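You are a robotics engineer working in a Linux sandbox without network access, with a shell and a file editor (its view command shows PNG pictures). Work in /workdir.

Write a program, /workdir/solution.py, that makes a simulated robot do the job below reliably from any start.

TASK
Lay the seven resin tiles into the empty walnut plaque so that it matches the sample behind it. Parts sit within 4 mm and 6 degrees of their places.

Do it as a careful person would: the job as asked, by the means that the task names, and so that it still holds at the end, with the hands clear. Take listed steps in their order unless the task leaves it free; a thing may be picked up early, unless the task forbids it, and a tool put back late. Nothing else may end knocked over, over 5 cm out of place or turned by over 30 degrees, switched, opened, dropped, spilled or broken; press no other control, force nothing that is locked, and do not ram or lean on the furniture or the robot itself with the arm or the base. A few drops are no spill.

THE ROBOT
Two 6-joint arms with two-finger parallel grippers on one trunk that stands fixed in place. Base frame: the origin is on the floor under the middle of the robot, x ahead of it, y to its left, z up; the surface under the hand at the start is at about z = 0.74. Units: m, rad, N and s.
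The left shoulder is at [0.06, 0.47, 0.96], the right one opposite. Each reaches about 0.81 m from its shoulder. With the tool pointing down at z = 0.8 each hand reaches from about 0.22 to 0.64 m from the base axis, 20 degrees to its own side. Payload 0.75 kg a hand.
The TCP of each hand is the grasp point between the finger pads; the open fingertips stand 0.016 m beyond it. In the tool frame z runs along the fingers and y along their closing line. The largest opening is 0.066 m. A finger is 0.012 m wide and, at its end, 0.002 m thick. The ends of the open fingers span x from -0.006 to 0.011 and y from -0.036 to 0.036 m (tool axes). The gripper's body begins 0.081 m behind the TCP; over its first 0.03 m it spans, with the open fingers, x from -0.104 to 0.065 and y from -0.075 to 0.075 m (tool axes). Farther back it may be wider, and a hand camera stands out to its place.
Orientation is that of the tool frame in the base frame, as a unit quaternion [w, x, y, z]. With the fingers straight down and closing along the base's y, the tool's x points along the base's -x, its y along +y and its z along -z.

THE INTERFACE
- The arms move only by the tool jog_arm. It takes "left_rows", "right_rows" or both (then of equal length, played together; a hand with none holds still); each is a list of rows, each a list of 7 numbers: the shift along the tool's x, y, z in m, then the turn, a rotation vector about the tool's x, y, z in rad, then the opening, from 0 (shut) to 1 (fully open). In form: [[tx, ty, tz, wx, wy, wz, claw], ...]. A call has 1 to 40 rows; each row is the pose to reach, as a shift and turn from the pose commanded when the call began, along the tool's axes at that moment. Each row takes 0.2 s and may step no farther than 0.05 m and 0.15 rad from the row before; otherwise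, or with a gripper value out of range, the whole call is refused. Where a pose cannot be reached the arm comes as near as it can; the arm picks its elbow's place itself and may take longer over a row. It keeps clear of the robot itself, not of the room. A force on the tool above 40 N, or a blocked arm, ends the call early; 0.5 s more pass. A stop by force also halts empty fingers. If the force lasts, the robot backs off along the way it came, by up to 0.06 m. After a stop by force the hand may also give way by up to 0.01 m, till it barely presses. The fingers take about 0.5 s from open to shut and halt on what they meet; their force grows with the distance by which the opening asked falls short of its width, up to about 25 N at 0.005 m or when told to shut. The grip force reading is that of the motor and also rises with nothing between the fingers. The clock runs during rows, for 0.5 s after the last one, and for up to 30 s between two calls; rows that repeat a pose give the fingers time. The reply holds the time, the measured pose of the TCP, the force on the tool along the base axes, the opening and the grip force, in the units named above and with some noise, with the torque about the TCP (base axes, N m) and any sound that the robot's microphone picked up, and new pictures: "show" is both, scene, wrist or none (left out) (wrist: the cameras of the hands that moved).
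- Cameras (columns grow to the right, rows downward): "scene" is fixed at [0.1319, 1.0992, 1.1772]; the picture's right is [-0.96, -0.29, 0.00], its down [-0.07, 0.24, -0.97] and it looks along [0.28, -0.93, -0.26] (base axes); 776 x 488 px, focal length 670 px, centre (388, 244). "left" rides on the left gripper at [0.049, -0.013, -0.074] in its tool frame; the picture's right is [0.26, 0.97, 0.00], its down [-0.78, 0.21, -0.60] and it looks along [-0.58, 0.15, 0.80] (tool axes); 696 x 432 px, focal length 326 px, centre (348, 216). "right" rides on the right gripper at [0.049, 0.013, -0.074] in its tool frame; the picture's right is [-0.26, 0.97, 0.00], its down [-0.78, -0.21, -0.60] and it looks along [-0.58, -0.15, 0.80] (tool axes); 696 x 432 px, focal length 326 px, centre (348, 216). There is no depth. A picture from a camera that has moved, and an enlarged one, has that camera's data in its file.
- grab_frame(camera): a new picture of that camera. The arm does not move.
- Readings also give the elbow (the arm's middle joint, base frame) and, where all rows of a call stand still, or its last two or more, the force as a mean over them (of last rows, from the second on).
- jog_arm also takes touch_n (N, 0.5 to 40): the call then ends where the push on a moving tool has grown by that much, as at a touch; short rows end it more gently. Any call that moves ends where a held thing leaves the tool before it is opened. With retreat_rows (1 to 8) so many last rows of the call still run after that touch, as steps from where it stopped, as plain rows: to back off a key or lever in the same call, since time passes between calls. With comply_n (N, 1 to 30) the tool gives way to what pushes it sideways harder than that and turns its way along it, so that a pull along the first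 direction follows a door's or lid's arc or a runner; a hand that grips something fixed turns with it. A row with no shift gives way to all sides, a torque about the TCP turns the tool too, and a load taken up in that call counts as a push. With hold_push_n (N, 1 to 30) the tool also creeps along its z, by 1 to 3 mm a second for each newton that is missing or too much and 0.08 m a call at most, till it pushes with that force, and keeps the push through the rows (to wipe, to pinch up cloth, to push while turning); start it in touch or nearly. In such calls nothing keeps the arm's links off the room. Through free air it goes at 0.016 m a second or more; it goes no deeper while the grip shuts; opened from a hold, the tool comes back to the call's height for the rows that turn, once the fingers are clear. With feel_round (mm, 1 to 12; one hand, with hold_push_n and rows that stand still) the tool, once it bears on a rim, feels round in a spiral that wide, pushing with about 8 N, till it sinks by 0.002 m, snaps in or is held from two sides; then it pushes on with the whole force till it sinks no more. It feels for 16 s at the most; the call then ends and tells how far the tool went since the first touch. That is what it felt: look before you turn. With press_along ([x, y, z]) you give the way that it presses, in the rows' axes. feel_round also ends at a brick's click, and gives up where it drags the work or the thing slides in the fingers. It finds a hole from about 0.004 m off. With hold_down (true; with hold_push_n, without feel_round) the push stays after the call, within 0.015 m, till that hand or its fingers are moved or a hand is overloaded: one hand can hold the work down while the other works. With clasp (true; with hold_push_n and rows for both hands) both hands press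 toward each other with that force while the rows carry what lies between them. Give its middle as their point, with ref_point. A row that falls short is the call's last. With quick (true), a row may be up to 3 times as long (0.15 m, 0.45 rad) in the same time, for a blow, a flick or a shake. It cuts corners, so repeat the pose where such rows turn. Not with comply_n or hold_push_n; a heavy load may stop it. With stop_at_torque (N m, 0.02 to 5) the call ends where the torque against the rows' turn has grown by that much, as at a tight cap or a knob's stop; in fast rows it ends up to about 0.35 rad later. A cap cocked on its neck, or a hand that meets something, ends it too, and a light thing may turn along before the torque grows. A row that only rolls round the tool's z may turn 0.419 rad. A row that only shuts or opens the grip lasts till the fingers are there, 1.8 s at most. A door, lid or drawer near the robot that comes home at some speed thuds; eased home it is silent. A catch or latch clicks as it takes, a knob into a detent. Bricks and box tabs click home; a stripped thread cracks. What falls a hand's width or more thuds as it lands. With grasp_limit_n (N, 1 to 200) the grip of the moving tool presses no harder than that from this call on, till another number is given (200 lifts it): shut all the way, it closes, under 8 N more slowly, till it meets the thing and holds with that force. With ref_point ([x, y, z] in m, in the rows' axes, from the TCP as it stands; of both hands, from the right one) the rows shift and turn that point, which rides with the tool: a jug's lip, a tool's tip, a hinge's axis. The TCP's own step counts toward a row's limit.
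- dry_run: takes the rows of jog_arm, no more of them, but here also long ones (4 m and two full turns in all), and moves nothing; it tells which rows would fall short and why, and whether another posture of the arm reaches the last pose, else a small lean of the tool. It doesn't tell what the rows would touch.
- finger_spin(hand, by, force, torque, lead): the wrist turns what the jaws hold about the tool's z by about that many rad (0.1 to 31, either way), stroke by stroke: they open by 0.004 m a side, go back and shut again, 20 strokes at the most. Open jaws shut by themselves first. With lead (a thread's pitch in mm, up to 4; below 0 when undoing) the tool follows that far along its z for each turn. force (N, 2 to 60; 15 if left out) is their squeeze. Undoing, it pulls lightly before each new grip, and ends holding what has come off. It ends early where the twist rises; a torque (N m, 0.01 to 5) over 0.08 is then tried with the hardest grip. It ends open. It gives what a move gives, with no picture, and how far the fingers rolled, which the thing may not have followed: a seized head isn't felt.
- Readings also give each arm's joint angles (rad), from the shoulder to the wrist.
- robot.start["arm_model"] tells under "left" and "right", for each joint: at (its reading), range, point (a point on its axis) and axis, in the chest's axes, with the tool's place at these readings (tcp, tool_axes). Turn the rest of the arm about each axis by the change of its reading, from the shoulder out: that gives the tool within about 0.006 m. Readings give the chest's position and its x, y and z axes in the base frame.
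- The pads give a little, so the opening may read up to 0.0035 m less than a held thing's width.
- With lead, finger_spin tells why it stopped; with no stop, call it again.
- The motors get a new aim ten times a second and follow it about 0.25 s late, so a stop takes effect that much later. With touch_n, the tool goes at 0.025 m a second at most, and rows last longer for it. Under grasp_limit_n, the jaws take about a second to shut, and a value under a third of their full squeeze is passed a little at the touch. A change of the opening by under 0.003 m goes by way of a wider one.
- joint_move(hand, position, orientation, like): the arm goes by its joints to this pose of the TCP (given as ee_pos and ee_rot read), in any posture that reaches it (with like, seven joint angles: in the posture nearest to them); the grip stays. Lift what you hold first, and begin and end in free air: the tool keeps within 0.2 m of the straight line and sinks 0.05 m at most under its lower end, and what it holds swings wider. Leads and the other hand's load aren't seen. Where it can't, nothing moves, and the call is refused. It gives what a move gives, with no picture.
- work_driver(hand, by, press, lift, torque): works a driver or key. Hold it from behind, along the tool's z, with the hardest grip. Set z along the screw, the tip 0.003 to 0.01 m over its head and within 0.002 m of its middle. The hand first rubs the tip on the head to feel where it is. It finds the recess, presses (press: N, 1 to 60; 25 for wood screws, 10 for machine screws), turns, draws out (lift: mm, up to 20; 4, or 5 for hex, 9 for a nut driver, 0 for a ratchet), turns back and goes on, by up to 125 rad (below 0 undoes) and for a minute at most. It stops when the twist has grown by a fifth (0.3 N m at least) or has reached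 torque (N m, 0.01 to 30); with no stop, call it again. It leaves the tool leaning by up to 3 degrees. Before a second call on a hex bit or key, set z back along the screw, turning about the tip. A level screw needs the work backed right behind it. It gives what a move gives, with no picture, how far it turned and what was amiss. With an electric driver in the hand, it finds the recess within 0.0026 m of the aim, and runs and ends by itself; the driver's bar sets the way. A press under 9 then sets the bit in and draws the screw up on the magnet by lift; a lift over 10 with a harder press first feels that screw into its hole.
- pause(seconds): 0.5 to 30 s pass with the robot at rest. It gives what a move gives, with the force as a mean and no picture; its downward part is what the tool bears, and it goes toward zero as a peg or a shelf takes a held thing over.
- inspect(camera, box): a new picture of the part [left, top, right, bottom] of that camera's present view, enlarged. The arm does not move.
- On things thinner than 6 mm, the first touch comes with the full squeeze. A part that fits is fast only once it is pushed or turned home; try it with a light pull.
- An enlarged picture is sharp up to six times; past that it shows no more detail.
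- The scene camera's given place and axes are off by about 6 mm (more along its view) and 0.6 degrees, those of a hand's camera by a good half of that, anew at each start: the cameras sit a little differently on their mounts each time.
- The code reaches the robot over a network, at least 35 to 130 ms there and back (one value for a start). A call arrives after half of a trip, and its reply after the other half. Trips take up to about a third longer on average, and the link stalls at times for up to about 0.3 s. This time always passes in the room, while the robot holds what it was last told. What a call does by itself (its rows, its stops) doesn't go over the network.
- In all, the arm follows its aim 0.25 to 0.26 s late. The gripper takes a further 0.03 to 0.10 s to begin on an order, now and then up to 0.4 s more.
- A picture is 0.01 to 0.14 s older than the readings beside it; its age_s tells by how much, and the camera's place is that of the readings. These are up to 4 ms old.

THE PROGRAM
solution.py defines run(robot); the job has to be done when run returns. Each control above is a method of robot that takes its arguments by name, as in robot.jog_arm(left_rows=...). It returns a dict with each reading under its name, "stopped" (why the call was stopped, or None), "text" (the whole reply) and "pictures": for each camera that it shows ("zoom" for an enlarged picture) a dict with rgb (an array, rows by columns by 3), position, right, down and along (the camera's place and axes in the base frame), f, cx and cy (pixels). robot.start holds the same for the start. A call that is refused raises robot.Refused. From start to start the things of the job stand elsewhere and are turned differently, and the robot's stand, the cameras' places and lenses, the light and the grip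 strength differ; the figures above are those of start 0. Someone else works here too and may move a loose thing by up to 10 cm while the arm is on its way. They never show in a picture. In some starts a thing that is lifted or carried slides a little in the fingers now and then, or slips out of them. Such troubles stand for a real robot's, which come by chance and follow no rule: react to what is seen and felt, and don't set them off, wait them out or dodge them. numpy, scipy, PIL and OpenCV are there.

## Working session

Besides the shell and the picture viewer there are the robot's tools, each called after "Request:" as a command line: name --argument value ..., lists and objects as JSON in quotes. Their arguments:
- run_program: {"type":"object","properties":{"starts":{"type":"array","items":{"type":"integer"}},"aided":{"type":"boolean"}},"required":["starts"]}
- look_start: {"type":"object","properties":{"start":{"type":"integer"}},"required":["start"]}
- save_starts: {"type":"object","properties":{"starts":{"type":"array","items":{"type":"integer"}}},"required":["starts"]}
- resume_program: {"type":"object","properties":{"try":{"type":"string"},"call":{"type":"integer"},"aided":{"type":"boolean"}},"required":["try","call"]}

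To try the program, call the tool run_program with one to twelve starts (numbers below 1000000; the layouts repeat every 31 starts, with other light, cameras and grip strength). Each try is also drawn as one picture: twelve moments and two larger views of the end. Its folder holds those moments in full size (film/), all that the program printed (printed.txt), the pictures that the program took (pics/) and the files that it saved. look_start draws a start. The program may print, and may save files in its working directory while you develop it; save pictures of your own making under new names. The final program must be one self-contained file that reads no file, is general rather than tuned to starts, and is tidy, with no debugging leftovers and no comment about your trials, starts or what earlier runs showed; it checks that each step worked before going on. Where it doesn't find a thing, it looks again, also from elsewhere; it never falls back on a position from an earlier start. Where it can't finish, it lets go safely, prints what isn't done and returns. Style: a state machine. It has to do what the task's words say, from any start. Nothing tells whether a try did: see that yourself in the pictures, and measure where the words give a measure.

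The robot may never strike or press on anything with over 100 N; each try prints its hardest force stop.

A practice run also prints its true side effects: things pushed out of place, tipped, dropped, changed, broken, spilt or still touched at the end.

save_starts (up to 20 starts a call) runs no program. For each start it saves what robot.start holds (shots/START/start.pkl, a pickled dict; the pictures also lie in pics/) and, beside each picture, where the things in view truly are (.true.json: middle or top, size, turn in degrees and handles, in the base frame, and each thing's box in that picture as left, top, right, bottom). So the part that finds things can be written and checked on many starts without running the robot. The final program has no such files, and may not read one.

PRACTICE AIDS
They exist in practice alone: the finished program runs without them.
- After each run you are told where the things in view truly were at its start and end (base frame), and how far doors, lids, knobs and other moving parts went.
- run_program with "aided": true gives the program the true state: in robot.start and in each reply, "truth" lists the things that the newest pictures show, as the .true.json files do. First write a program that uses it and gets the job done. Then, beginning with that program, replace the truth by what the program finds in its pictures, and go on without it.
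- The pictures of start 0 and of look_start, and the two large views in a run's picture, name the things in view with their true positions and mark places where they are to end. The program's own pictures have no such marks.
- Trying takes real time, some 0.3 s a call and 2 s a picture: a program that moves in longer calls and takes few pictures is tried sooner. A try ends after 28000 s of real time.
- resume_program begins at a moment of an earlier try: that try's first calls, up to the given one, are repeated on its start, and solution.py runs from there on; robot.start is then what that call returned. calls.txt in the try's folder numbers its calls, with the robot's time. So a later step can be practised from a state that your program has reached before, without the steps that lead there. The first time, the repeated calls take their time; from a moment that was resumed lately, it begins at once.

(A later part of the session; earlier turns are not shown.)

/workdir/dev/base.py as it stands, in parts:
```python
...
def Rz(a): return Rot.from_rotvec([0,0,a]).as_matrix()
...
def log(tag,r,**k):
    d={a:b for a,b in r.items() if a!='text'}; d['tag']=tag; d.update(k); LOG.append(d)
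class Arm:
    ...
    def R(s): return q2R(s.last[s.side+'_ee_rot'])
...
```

View /tmp/a.png

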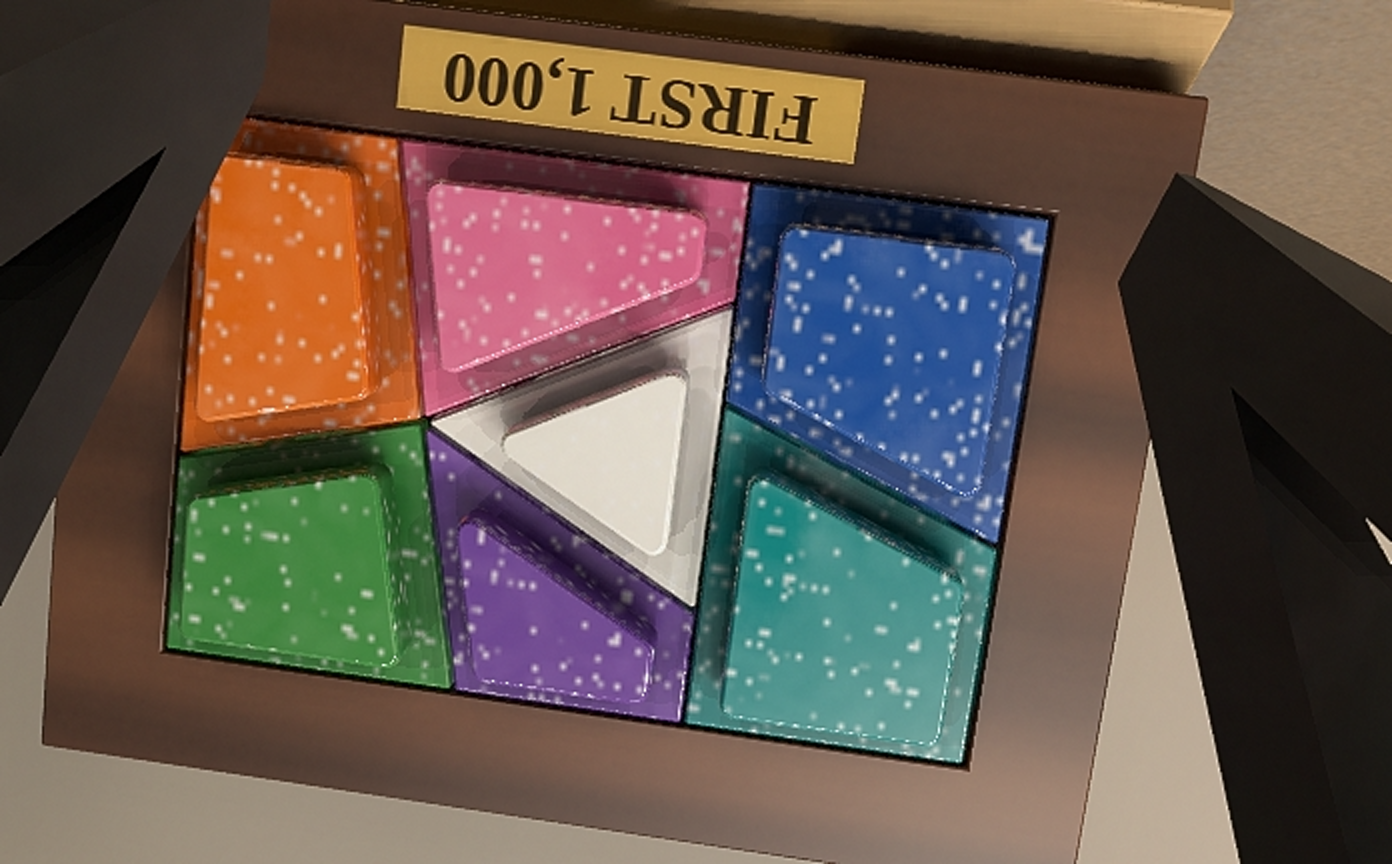

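View /tmp/b.png

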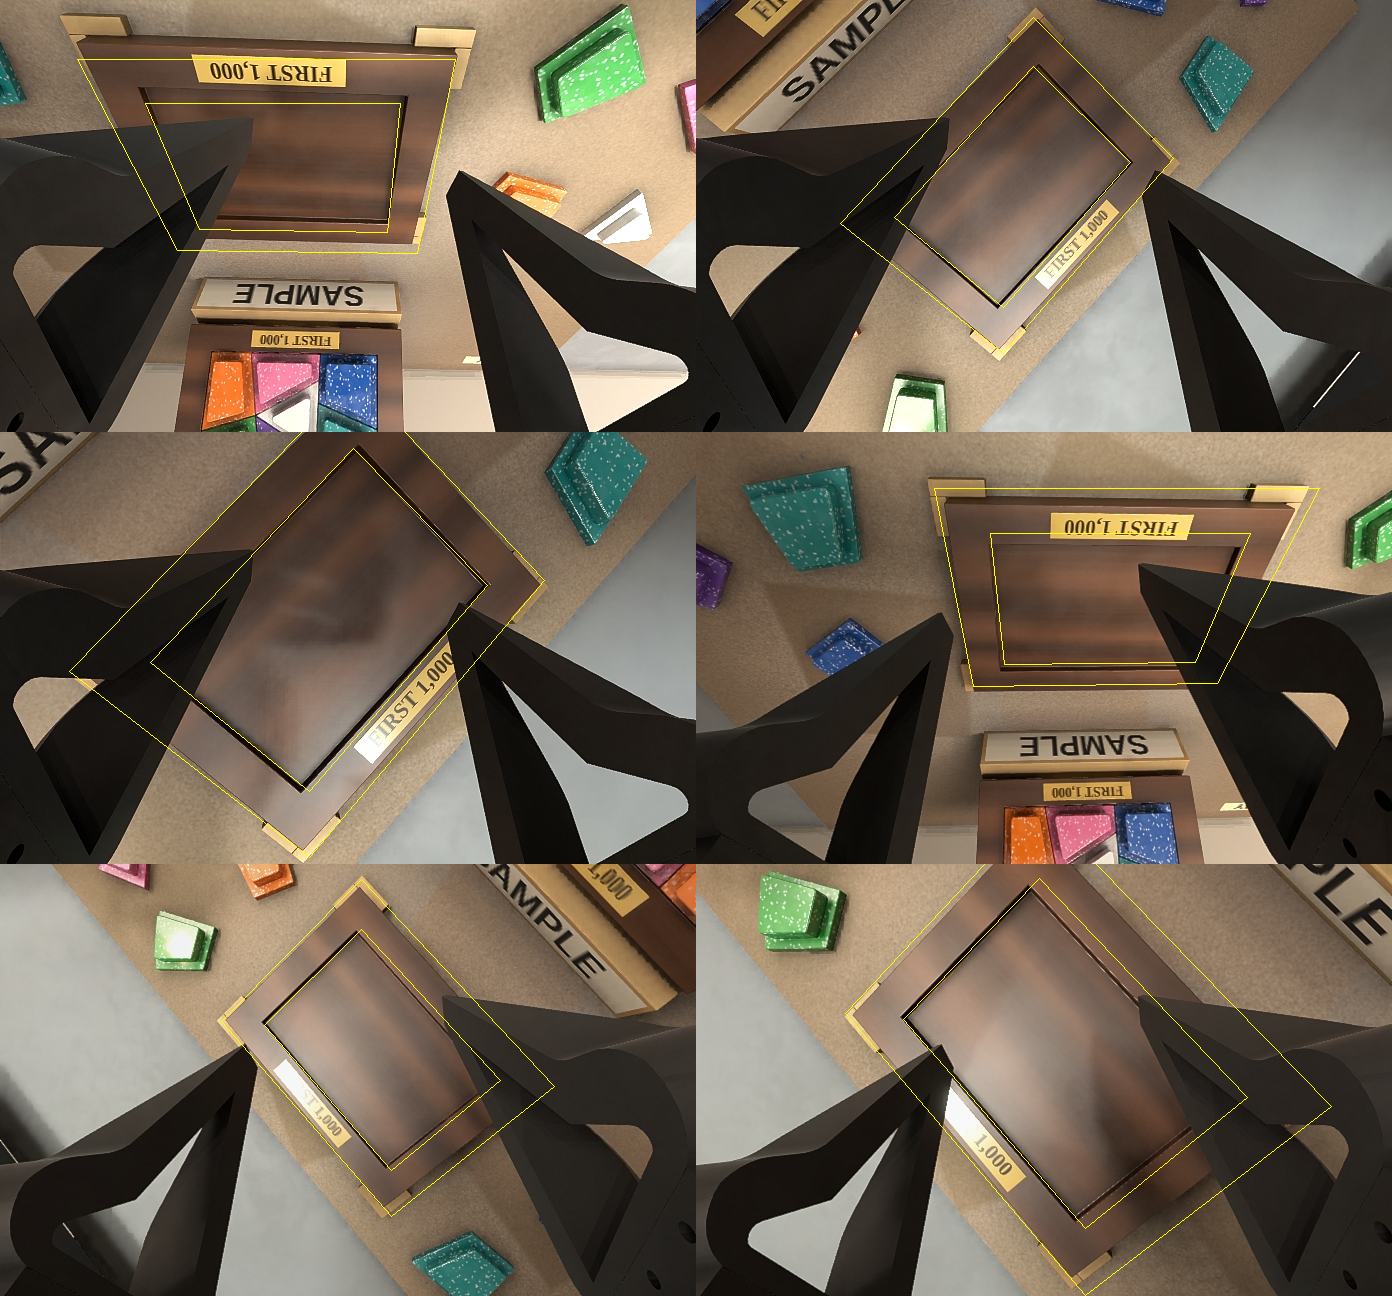

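View /tmp/c.png

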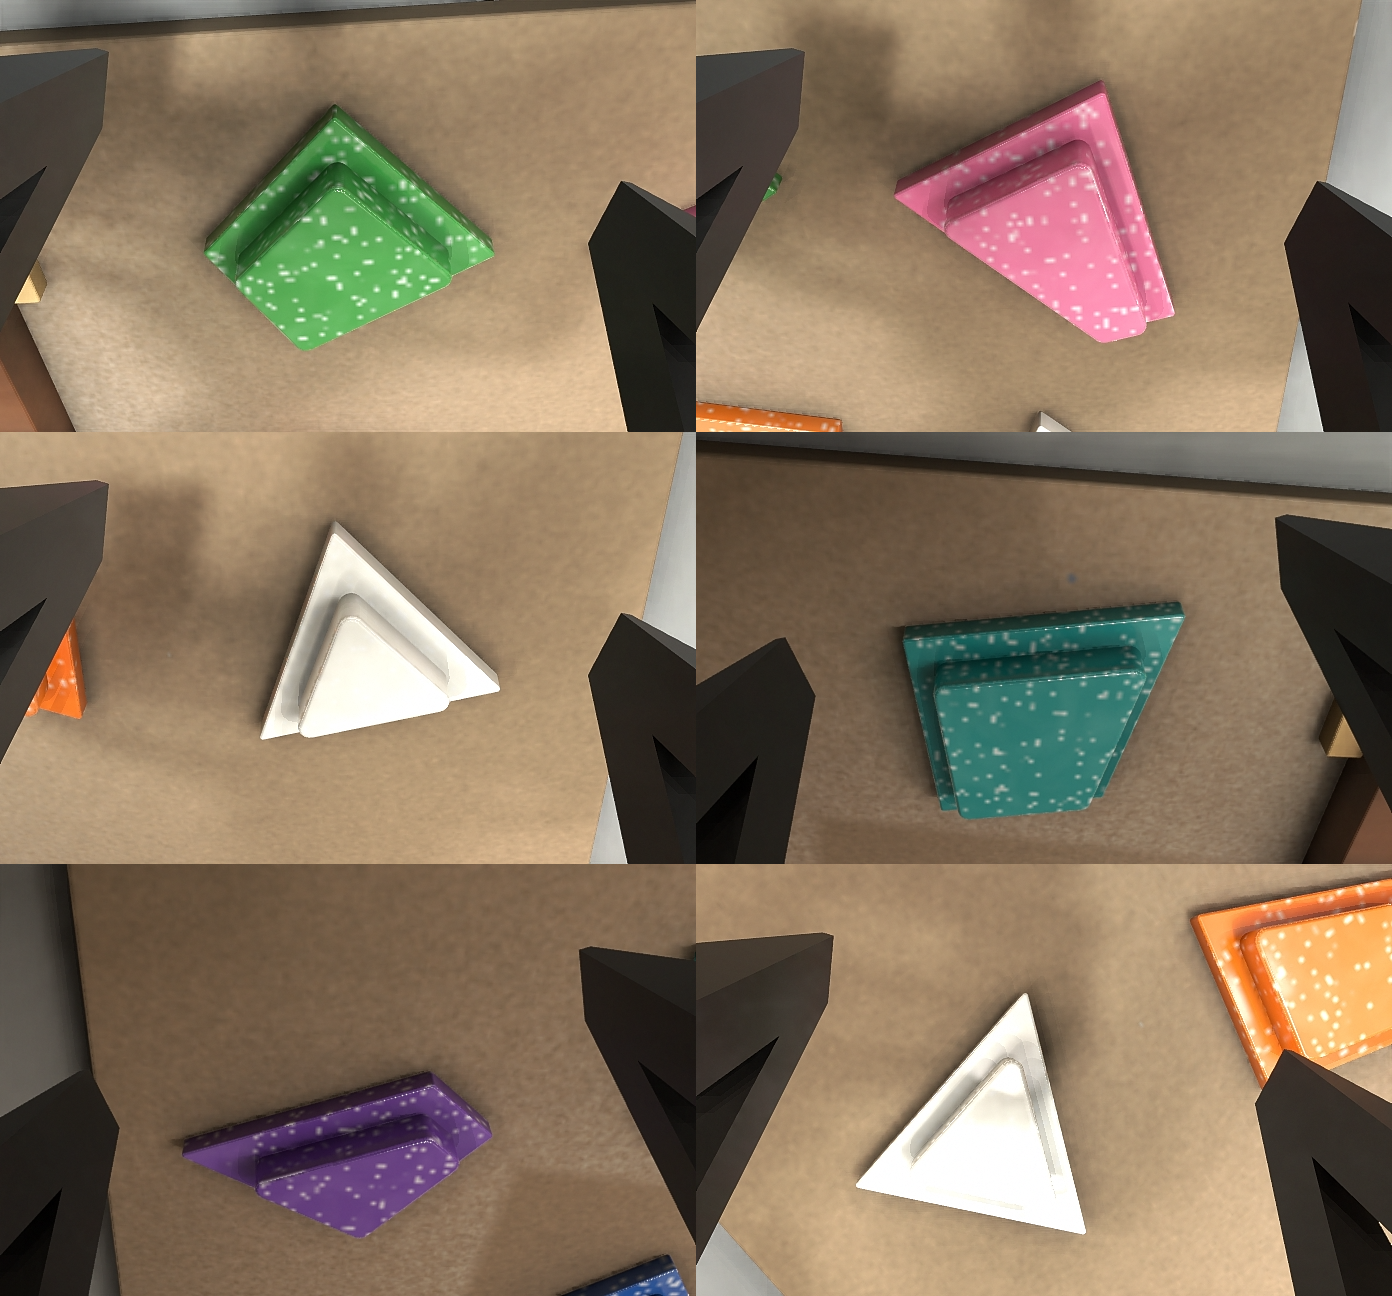

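```bash
cd /workdir; cat > dev/cal.py <<'E'
import pickle,cv2,numpy as np,sys
sys.path.insert(0,'/workdir/dev')
from base import *
from scipy.optimize import least_squares
from scipy.ndimage import gaussian_filter1d
def load(f):
    L=pickle.load(open(f,'rb'))
    for d in L:
        for p in d.get('pictures',{}).values():
            if 'rgb' not in p: p['rgb']=cv2.imdecode(p['png'],1)
    return L
def T4(R,p):
    T=np.eye(4);T[:3,:3]=R;T[:3,3]=p;return T
def camof(p):
    return T4(Rot.from_matrix(np.stack([p['right'],p['down'],p['along']],1)).as_matrix(),p['position'])
def ex(v): return T4(Rot.from_rotvec(v[3:6]).as_matrix(),v[:3])
def ap(T,P): return P@T[:3,:3].T+T[:3,3]
def pr(p,C,P):
    d=(P-C[:3,3])@C[:3,:3]
    return np.stack([p['cx']-.5+p['f']*d[...,0]/d[...,2],p['cy']-.5+p['f']*d[...,1]/d[...,2]],-1)
def inset(P,d):
    e=np.roll(P,-1,0)-P; n=np.stack([e[:,1],-e[:,0]],1)/np.linalg.norm(e,axis=1)[:,None]; m=np.roll(n,1,0)
    return P-d*(n+m)/(1+(n*m).sum(1))[:,None]
def rect(a,b,cx=0): return np.array([[a+cx,b],[-a+cx,b],[-a+cx,-b],[a+cx,-b]])
def Z(P,z): return np.c_[P,np.full(len(P),z)]
def profiles(img,uv,t,r,h=3):
    n=np.stack([t[:,1],-t[:,0]],1); o=np.arange(-r,r+.01,.25); a=np.arange(-h,h+1)
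    X=uv[:,None,None]+o[None,:,None,None]*n[:,None,None]+a[None,None,:,None]*t[:,None,None]
    X=X.astype(np.float32).reshape(len(uv),-1,2)
    V=cv2.remap(img,X,None,cv2.INTER_LINEAR,borderMode=cv2.BORDER_REPLICATE).reshape(len(uv),len(o),len(a),-1).mean(2)
    return n,o,V
def fingers(img):
    m=((img.max(2)<62)&(img.max(2).astype(int)-img.min(2)<14)).astype(np.uint8)
    m=cv2.morphologyEx(m,cv2.MORPH_OPEN,np.ones((11,11)))
    return cv2.dilate(m,np.ones((21,21)))>0
def show(img,pts,k=2):
    im=cv2.resize(img,None,fx=k,fy=k,interpolation=cv2.INTER_CUBIC)
    for uv,c in pts:
        for u in uv: cv2.circle(im,tuple(np.round(((u+.5)*k-.5)*16).astype(int)),16,c,-1,cv2.LINE_AA,4)
    return im
def mont(ims,out,n=2):
    ims=list(ims)
    while len(ims)%n: ims.append(ims[0]*0)
    cv2.imwrite(out,np.vstack([np.hstack(ims[i:i+n]) for i in range(0,len(ims),n)])[...,::-1])
# plaque: g = pocket half x, half y, depth, label half x, half y, label centre x, outer half x, outer half y
G0=np.array([.057,.085,.006,.009,.045,-.0695,.082,.11])
def plaque_pts(g):
    out=[]
    for kind,(P,z) in enumerate(((rect(g[6],g[7]),0),(rect(g[0],g[1]),0),(rect(g[0],g[1]),-g[2]),(rect(g[3],g[4],g[5]),0.0003))):
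        for i in range(4):
            a,b=P[i],P[(i+1)%4]; n={0:24,1:20,2:20,3:(3 if i%2==0 else 12)}[kind]
            s=(np.arange(n)+1)/(n+1); t=(b-a)/np.linalg.norm(b-a)
            out.append(np.c_[a+s[:,None]*(b-a),np.full(n,z),np.tile([*t,0,kind],(n,1))])
    o=np.vstack(out); return o[:,:3],o[:,3:6],o[:,6].astype(int)
def plaque_meas(p,C,g,r):
    P,T,k=plaque_pts(g); uv=pr(p,C,P); t=pr(p,C,P+T*1e-4)-uv; t/=np.linalg.norm(t,axis=1)[:,None]
    N=np.c_[T[:,1],-T[:,0],T[:,2]]
    if 'fm' not in p: p['fm']=fingers(p['rgb']); p['fl']=np.log(p['rgb'].astype(np.float32)+30)
    nn=pr(p,C,P+N*1e-4)-uv; sg=np.sign(nn[:,0]*t[:,1]-nn[:,1]*t[:,0]); t*=sg[:,None]
    n,o,V=profiles(p['rgb'].astype(np.float32),uv,t,r)
    band=((pr(p,C,P+[0,0,.006])-uv)*n).sum(1)
    ok=(uv[:,0]>6)&(uv[:,0]<689)&(uv[:,1]>6)&(uv[:,1]<425)
    ui=np.clip(uv.round().astype(int),0,[695,431]); ok&=~p['fm'][ui[:,1],ui[:,0]]
    ok&=np.where((k==1)|(k==2),band>2.5,True)&np.where(k==0,band>0,True)
    D=gaussian_filter1d(V,3,axis=1,order=1,mode='nearest').mean(2)*4
    D*=np.array([1,1,-1,-1])[k][:,None]
    j=D.argmax(1); ok&=(j>1)&(j<len(o)-2)&(D.max(1)>2)
    return np.nonzero(ok)[0],(uv+o[j][:,None]*n)[ok],n[ok]
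def fit_cam(p,C,g,rs=(22,12,6,3,2.5)):
    P=plaque_pts(g)[0]
    for r in rs:
        i,m,n=plaque_meas(p,C,g,r)
        f=lambda v:np.r_[((pr(p,C@ex(v),P[i])-m)*n).sum(1),v[:3]/.02,v[3:]/.1]
        s=least_squares(f,np.zeros(6),loss='cauchy',f_scale=r/5,x_scale=.01); C=C@ex(s.x)
    return C,np.median(abs(s.fun)),len(i)
E
cat > dev/c1.py <<'E'
from cal import *
L=load('/workdir/dev/cal18.pkl')
PL=T4(np.eye(3),[.532,-.01,.768]); g=G0.copy()
ids=[i for i,d in enumerate(L) if d['tag']=='plaque']; ps=[L[i]['pictures'][L[i]['side']] for i in ids]
Cs=[]
for i,p in zip(ids,ps):
    C,e,n=fit_cam(p,np.linalg.inv(PL)@camof(p),g); Cs.append(C); print(i,e,n)
fs=np.zeros(3)
for r in (5,3,2.5):
    M=[plaque_meas(p,C,g,r) for p,C in zip(ps,Cs)]
    def f(x):
        gg=np.r_[x[:6],g[6:]];P=plaque_pts(gg)[0];o=[]
        for k,(p,C,(i,m,n)) in enumerate(zip(ps,Cs,M)):
            uv=pr(p,C@ex(x[9+6*k:15+6*k]),P[i])-[347.5,215.5]
            uv=uv*(1+FREE*x[6+(k>=len(ps)//2)]+FREE*x[8]*(uv**2).sum(1,keepdims=True)/326**2)+[347.5,215.5]
            o.append(((uv-m)*n).sum(1))
        return np.concatenate(o)
    for FREE in (1,0):
        s=least_squares(f,np.r_[g[:6],fs,np.zeros(6*len(ps))],loss='cauchy',f_scale=.5,x_scale=.01,max_nfev=20)
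        print((s.x[:6]*1e3).round(2),s.x[6:9].round(4),np.median(abs(s.fun)),s.cost)
    g[:6]=s.x[:6]; Cs=[C@ex(s.x[9+6*k:15+6*k]) for k,C in enumerate(Cs)]
for i,p,C in zip(ids,ps,Cs):
    A=PL@C;B=camof(p); print(i,L[i]['cp'],((A-B)[:3,3]*1e3).round(1),np.degrees(Rot.from_matrix(A[:3,:3]@B[:3,:3].T).as_rotvec()).round(2))
mont([show(ps[k]['rgb'],[(pr(ps[k],Cs[k],plaque_pts(g)[0]),(0,255,255)),(M[k][1],(255,0,0))]) for k in (4,14)],'/tmp/a.png',1)
E
cd dev; time python3 c1.py
```

```text
6 0.10804087574900682 111
31 0.2245425803584683 142
32 0.23613022978631693 166
33 0.2143473931771118 196
34 0.22825515674647867 166
35 0.2395465597151717 120
36 0.24282693597219837 102
37 0.2536311766155707 187
38 0.2514635595016156 119
39 0.23931927571660944 103
45 0.41044110890248675 106
64 0.26948559025425234 134
65 0.2867911871314275 133
66 0.25714259128853006 169
67 0.26199893654883133 175
68 0.23777626837190846 127
69 0.5227553353234143 95
70 0.272795746799993 199
71 0.23710502013497908 156
72 0.02562335151464382 132
[ 56.77  84.78   6.96   7.98  45.06 -69.62] [ 0.0249  0.0255 -0.0135] 0.19915593420044064 197.10478705150297
[ 56.91  84.92   6.7    7.96  45.17 -69.73] [-0.3016  0.4679 -0.5311] 0.19386186125086713 203.82806672839655
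[ 56.75  84.79   6.87   7.97  45.08 -69.59] [ 0.0177  0.0174 -0.0135] 0.20043545249244898 142.06126643805865
[ 56.9   84.92   6.67   7.96  45.18 -69.7 ] [-1.4677  1.4557 -0.343 ] 0.22888704510513735 148.88988404408354
[ 56.76  84.78   6.9    7.97  45.06 -69.6 ] [ 0.018   0.0179 -0.0133] 0.20377910857169337 137.40544865878007
[ 56.9   84.92   6.7    7.96  45.16 -69.71] [-231.9615 -180.0164   53.3235] 0.23430107126113991 143.8707738008208
6 [0.45 0.04 0.9 ] [-3.2 -7.   2.4] [ 0.71 -1.66  2.  ]
31 [ 5.30000000e-01 -1.38777878e-17  9.50000000e-01] [-0.1  1.1  2.6] [-0.03  0.13  1.6 ]
32 [ 5.30000000e-01 -4.16333634e-17  9.00000000e-01] [-0.1  0.9  3.1] [-0.07  0.19  1.39]
33 [5.30000000e-01 4.16333634e-17 8.60000000e-01] [-0.5  0.9  3.1] [-0.07  0.21  1.27]
34 [ 5.30000000e-01 -4.16333634e-17  8.30000000e-01] [-0.3  0.7  3.1] [-0.    0.28  1.15]
35 [0.57 0.04 0.85] [ 0.3 -0.2  2.7] [0.33 0.31 1.34]
36 [0.51 0.04 0.85] [ 1.  -0.2  1.4] [0.82 0.37 1.26]
37 [ 0.51 -0.01  0.85] [ 2.  -1.   1.2] [1.06 0.5  1.6 ]
38 [ 0.49 -0.05  0.85] [-0.5 -0.2  3.1] [0.15 0.11 1.3 ]
39 [0.5  0.1  0.98] [0.6 1.8 2.5] [0.05 0.21 1.33]
45 [ 0.45 -0.06  0.9 ] [-7.  -9.   3.9] [1.84 0.73 2.01]
64 [ 0.53 -0.02  0.95] [ 6.7 -5.1 11.6] [0.4  0.66 0.91]
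65 [ 0.53 -0.02  0.9 ] [ 7.9 -5.9 11.9] [0.4  0.78 0.69]
66 [ 0.53 -0.02  0.86] [ 8.1 -6.7 12.5] [0.46 0.8  0.47]
67 [ 0.53 -0.02  0.83] [ 8.4 -6.7 12.2] [0.41 0.79 0.29]
68 [ 0.57 -0.06  0.85] [ 4.8 -7.7  9.8] [1.25 0.37 0.11]
69 [ 0.51 -0.06  0.85] [17.6 -4.   4.8] [1.36 4.4  0.29]
70 [ 0.51 -0.01  0.85] [ 7.6 -4.6 14.6] [1.2  0.55 0.7 ]
71 [0.49 0.03 0.85] [ 7.8 -4.9 12. ] [0.27 0.62 0.48]
72 [ 0.5  -0.1   0.98] [ 6.3 -3.5 11.4] [0.42 0.53 0.75]
real	0m16.453s
user	0m26.894s
sys	0m0.244s
```

View /tmp/a.png

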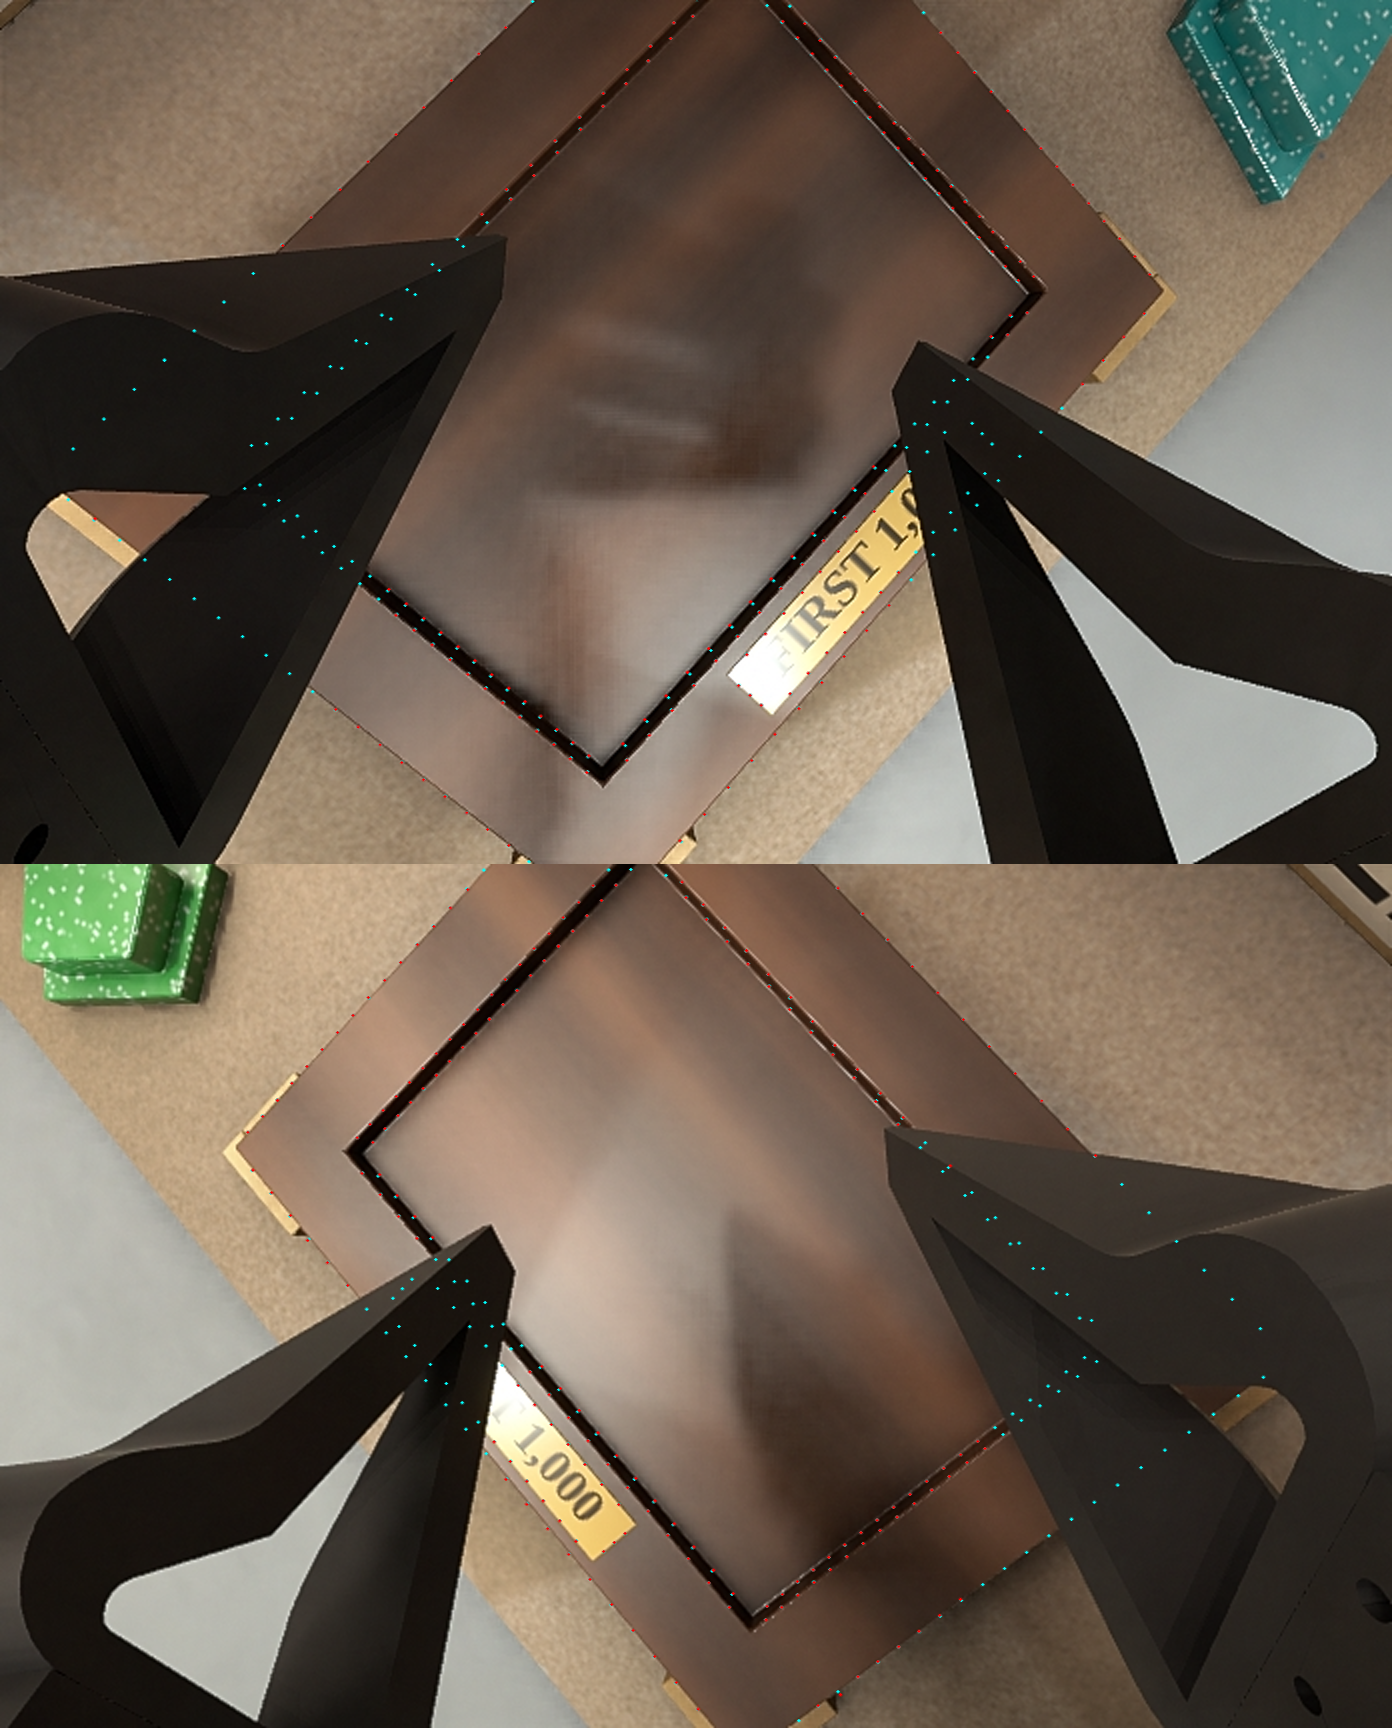

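```bash
cd /workdir; cat >> dev/cal.py <<'E'
NAMES=['blue','teal','pink','purple','white','orange','green']
def layout(W=168,H=112,u1=58,au=118,av=56,ub=128,ut=106,vl=66,vm=44,vr=70,w0=24,w1=88,gap=.4):
    d=dict(blue=[(0,0),(u1,0),(u1,vm),(0,vl)],teal=[(0,vl),(u1,vm),(u1,H),(0,H)],pink=[(u1,0),(ub,0),(au,av),(u1,w0)],
      purple=[(u1,w1),(au,av),(ut,H),(u1,H)],white=[(u1,w0),(au,av),(u1,w1)],orange=[(ub,0),(W,0),(W,vr),(au,av)],green=[(au,av),(W,vr),(W,H),(ut,H)])
    return {k:inset(np.array([(v-H/2,W/2-u) for u,v in P],float),gap)/1e3 for k,P in d.items()}
def prism_planes(P,z0,z1):
    e=np.roll(P,-1,0)-P; n=np.stack([e[:,1],-e[:,0]],1)/np.linalg.norm(e,axis=1)[:,None]
    return np.vstack([Z(n,0),[0,0,1],[0,0,-1]]),np.r_[(n*P).sum(1),z1,-z0]
def hit(o,D,N,b):
    den=D@N.T; t=(b-N@o)/np.where(abs(den)<1e-12,1e-12,den)
    t0=np.where(den<0,t,-np.inf).max(1); t1=np.where(den>=0,t,np.inf).min(1)
    return np.where((t0<t1)&(t1>0),t0,np.inf)
def tile_pts(P,h,ins,H):
    out=[]
    for kind,(Q,z,m) in enumerate(((P,0,.06),(P,h,.06),(inset(P,ins),H,.2))):
        for i in range(len(P)):
            a,b=Q[i],Q[(i+1)%len(P)]; n=12
            s=np.linspace(m,1-m,n); t=(b-a)/np.linalg.norm(b-a)
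            out.append(np.c_[a+s[:,None]*(b-a),np.full(n,z),np.tile([*t,0,kind],(n,1))])
    o=np.vstack(out); return o[:,:3],o[:,3:6],o[:,6].astype(int)
def rays(p,C,uv):
    return np.c_[(uv-[p['cx']-.5,p['cy']-.5])/p['f'],np.ones(len(uv))]@C[:3,:3].T
COL=dict(blue=(-1,-.2,1.4),teal=(-1,.7,.5),pink=(.5,-1.2,.6),purple=(0,-1,1.1),white=(-.5,0,1),orange=(1,-.3,-1),green=(-.8,1.1,-.2))
def tile_meas(p,C,name,P,h,ins,H,r):
    X,T,k=tile_pts(P,h,ins,H); uv=pr(p,C,X); t=pr(p,C,X+T*1e-4)-uv; t/=np.linalg.norm(t,axis=1)[:,None]
    pl=[prism_planes(P,0,h),prism_planes(inset(P,ins),h,H)]
    cov=lambda u:np.isfinite(np.min([hit(C[:3,3],rays(p,C,u),*q) for q in pl],0))
    n=np.stack([t[:,1],-t[:,0]],1); a,b=cov(uv+.1*n),cov(uv-.1*n); t*=np.where(a,-1,1)[:,None]; ok=a!=b
    if 'fm' not in p: p['fm']=fingers(p['rgb'])
    n,o,V=profiles(p['rgb'].astype(np.float32),uv,t,r); ok&=~cov(uv+3*n)
    ok&=(uv[:,0]>6)&(uv[:,0]<689)&(uv[:,1]>6)&(uv[:,1]<425)&((X-C[:3,3])@C[:3,2]>0.02)
    ui=np.clip(uv.round().astype(int),0,[695,431]); ok&=~p['fm'][ui[:,1],ui[:,0]]
    D=-gaussian_filter1d(V@COL[name],3,axis=1,order=1,mode='nearest')*4
    j=D.argmax(1); ok&=(j>1)&(j<len(o)-2)&(D.max(1)>5)
    return np.nonzero(ok)[0],(uv+o[j][:,None]*n)[ok],n[ok]
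E
cat > dev/c2.py <<'E'
from cal import *
from scipy.sparse import lil_matrix
L=load('/workdir/dev/cal18.pkl')
PL=T4(np.eye(3),[.532,-.01,.768]); g=np.array([56.9,84.92,6.7,7.96,45.17,-69.7,82,110])/1e3
lay=layout(); tr={t['name'].split()[0]:t for t in L[0]['truth']}
poly={k:P-(P.max(0)+P.min(0))/2 for k,P in lay.items()}
pose0={k:np.array([*tr[k]['centre'][:2],np.radians(tr[k]['yaw']+90)]) for k in NAMES}
TT=lambda v:T4(Rz(v[2]),[v[0],v[1],.749])
ids=[i for i,d in enumerate(L) if d['tag'] in NAMES+['plaque']]
views=[[L[i]['pictures'][L[i]['side']]]+([L[i+1]['pictures']['zoom']] if L[i]['tag']!='plaque' else []) for i in ids]
Cs=[camof(v[0]) for v in views]
sh=np.array([.006,.006,.018]); pose=dict(pose0); lens=np.zeros(3)
def meas(p,C,r):
    M={}
    for k in NAMES:
        m=tile_meas(p,np.linalg.inv(TT(pose[k]))@C,k,poly[k],*sh,r)
        if len(m[0])>3: M[k]=m
    m=plaque_meas(p,np.linalg.inv(PL)@C,g,r)
    if len(m[0])>10: M['pl']=m
    return M
def world(poly,pose,sh,g): return {**{k:ap(TT(pose[k]),tile_pts(poly[k],*sh)[0]) for k in NAMES},'pl':ap(PL,plaque_pts(g)[0])}
def res(p,C,M,W,l=(0,0)):
    o=[np.zeros(0)]; c=np.array([p['cx']-.5,p['cy']-.5])
    for k,(i,m,n) in M.items():
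        uv=pr(p,C,W[k][i])-c; uv=uv*(1+l[0]+l[1]*(uv**2).sum(1,keepdims=True)/p['f']**2)+c
        o.append(((uv-m)*n).sum(1))
    return np.concatenate(o)
W=world(poly,pose,sh,g)
for k,v in enumerate(views):
    C=Cs[k];C0=C
    for r in (30,20,12,6,5,3):
        vv=v if r<10 else v[:1]
        Ms=[meas(p,C,r) for p in vv]
        def f(x):
            D=np.linalg.inv(C0)@C@ex(x)
            return np.concatenate([res(p,C@ex(x),M,W) for p,M in zip(vv,Ms)]+[D[:3,3]/.01*r/3,Rot.from_matrix(D[:3,:3]).as_rotvec()/.05*r/3])
        s=least_squares(f,np.zeros(6),loss='soft_l1',f_scale=r/5,x_scale=.01); C=C@ex(s.x)
    Cs[k]=C; print(ids[k],np.median(abs(s.fun)).round(2),len(s.fun),end=' | ')
nv=[len(poly[k]) for k in NAMES]
def pack(): return np.concatenate([poly[k].ravel() for k in NAMES]+[pose[k] for k in NAMES]+[sh,g[:6],lens])
def unpack(x):
    po={};i=0
    for k,n in zip(NAMES,nv): po[k]=x[i:i+2*n].reshape(-1,2); i+=2*n
    ps={k:x[i+3*j:i+3*j+3] for j,k in enumerate(NAMES)}; i+=21
    return po,ps,x[i:i+3],np.r_[x[i+3:i+9],.082,.11],x[i+9:i+12]
x0=pack(); NG=len(x0)
for it,r in enumerate((6,4,3,3)):
    MM=[[meas(p,C,r) for p in v] for v,C in zip(views,Cs)]
    sig=np.r_[np.full(2*sum(nv),.003),np.tile([.0001,.0001,.01],7),np.full(9,.002),np.full(3,.1 if it==3 else 1e-6)]
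    x=pack()
    for gn in range(4):
        def rv(k,C,W,l): return np.concatenate([res(p,C,M,W,(l[int(L[ids[k]]['side']=='right')],l[2])) for p,M in zip(views[k],MM[k])])
        u=unpack(x);W=world(*u[:4]); Ws=[]
        for j in range(NG):
            y=x.copy();y[j]+=1e-6;uu=unpack(y);Ws.append((world(*uu[:4]),uu[4]))
        N=NG+6*len(Cs);H=np.zeros((N,N));b=np.zeros(N);H[:NG,:NG]=np.diag(1/sig**2);b[:NG]=-(x-x0)/sig**2;R=[]
        for k,C in enumerate(Cs):
            e=rv(k,C,W,u[4]);R.append(e)
            J=np.stack([(rv(k,C,*w)-e)/1e-6 for w in Ws]+[(rv(k,C@ex(d),W,u[4])-e)/1e-6 for d in np.eye(6)*1e-6],1)
            w=1/(1+(e/.5)**2); ix=np.r_[:NG,NG+6*k:NG+6*k+6]
            H[np.ix_(ix,ix)]+=J.T@(J*w[:,None]);b[ix]-=J.T@(w*e)
        d=np.linalg.solve(H+np.eye(N),b);x=x+d[:NG];Cs=[C@ex(d[NG+6*k:NG+6*k+6]) for k,C in enumerate(Cs)]
    poly,pose,sh,g,lens=unpack(x);R=np.concatenate(R)
    print('\n',np.median(abs(R)),np.log1p((R/.5)**2).sum(),sh*1e3,g*1e3,lens)
    if it==2:
        pickle.dump((ids,Cs,poly,pose,sh,g),open('ba18.pkl','wb'))
        for k in NAMES:
            c=(lay[k].max(0)+lay[k].min(0))/2;P=(poly[k]+c)*1e3
            print(k,np.c_[84-P[:,1],P[:,0]+56].round(1).tolist(),'len',np.linalg.norm(np.roll(P,-1,0)-P,axis=1).round(2),'model',(np.linalg.norm(np.roll(lay[k],-1,0)-lay[k],axis=1)*1e3).round(2),((pose[k]-pose0[k])*1e3).round(1))
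        mont([show(views[k][1]['rgb'],[(pr(views[k][1],Cs[k],np.vstack([W[n] for n in NAMES])),(0,255,255))]+[(m[1],(255,0,0)) for m in MM[k][1].values()],1) for k in (1,2,3,4,23,24)],'/tmp/a.png',2)
E
cd dev; time python3 c2.py
```

```text
6 0.38 251 | 7 0.52 192 | 9 0.45 210 | 11 0.81 120 | 13 0.79 177 | 15 0.57 248 | 17 0.47 186 | 19 0.61 123 | 21 0.78 245 | 23 0.27 179 | 25 0.44 196 | 27 0.31 203 | 29 0.41 241 | 31 0.42 246 | 32 0.36 223 | 33 0.27 246 | 34 0.46 203 | 35 0.7 155 | 36 0.26 134 | 37 0.22 205 | 38 0.25 155 | 39 0.23 219 | 45 0.68 209 | 46 0.4 156 | 48 0.43 156 | 50 0.9 174 | 52 1.04 203 | 54 0.82 170 | 56 0.95 177 | 58 0.32 158 | 60 0.3 188 | 62 0.48 203 | 64 0.5 251 | 65 0.31 216 | 66 0.23 226 | 67 0.47 197 | 68 0.46 163 | 69 0.26 143 | 70 0.21 219 | 71 0.43 163 | 72 0.45 234 | 
 0.2790175906081316 6687.181078155472 [ 6.03787056  5.54674405 15.90548962] [ 56.86719905  84.91388998   6.65548117   7.96179733  45.13956656
 -69.72914523  82.         110.        ] [2.52490021e-11 4.03320820e-11 4.45767845e-10]

 0.247015247832563 5156.031945533044 [ 6.06544295  6.03194945 16.30168425] [ 56.88055812  84.91169477   6.67920457   7.96269322  45.13874989
 -69.72389727  82.         110.        ] [-1.38038728e-11  1.70726828e-10  2.11101353e-10]

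 0.2472121130371628 4155.231760056674 [ 6.01278554  6.52967721 16.74787158] [ 56.88375176  84.91131584   6.6436815    7.96140598  45.14368928
 -69.71520867  82.         110.        ] [-2.15913728e-11  2.97298306e-11  2.17461641e-10]
blue [[1.8, -0.0], [58.8, 0.2], [58.9, 43.3], [1.8, 64.8]] len [57.04 43.17 61.   64.85] model [57.2  43.32 61.18 65.02] [ 0.  -0.   0.4]
teal [[1.5, 66.9], [58.1, 45.6], [58.0, 112.0], [1.3, 111.8]] len [60.49 66.39 56.69 44.96] model [61.18 67.02 57.2  45.32] [-0. -0. -0.]
pink [[57.8, -0.5], [127.0, -0.5], [117.2, 54.6], [57.8, 22.5]] len [69.22 55.99 67.5  23.07] model [69.12 55.86 67.21 23.36] [0. 0. 0.]
purple [[58.9, 86.8], [117.4, 55.8], [105.8, 110.1], [58.9, 110.0]] len [66.18 55.56 46.84 23.25] model [66.9  56.09 47.28 23.36] [-0.  -0.   0.1]
white [[58.5, 26.5], [116.8, 57.2], [58.5, 88.5]] len [65.89 66.18 62.  ] model [66.58 66.58 62.67] [ 0.   0.  -0.6]
orange [[128.3, 1.3], [167.7, 1.3], [167.7, 70.1], [118.5, 56.7]] len [39.32 68.73 50.97 56.21] model [39.27 69.07 51.03 56.19] [ 0.  0. -0.]
green [[117.1, 57.1], [166.4, 71.0], [166.3, 112.1], [105.7, 112.2]] len [51.22 41.04 60.64 56.25] model [51.19 41.3  61.11 56.35] [-0.   0.   0.2]

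 0.24645085064073102 4143.610754660639 [ 5.97811525  6.67130852 16.85659701] [ 56.89834479  84.92353378   6.67051492   7.96475224  45.14276629
 -69.72189126  82.         110.        ] [0.00019166 0.00244706 0.00102974]
real	0m27.973s
user	0m35.488s
sys	0m0.364s
```

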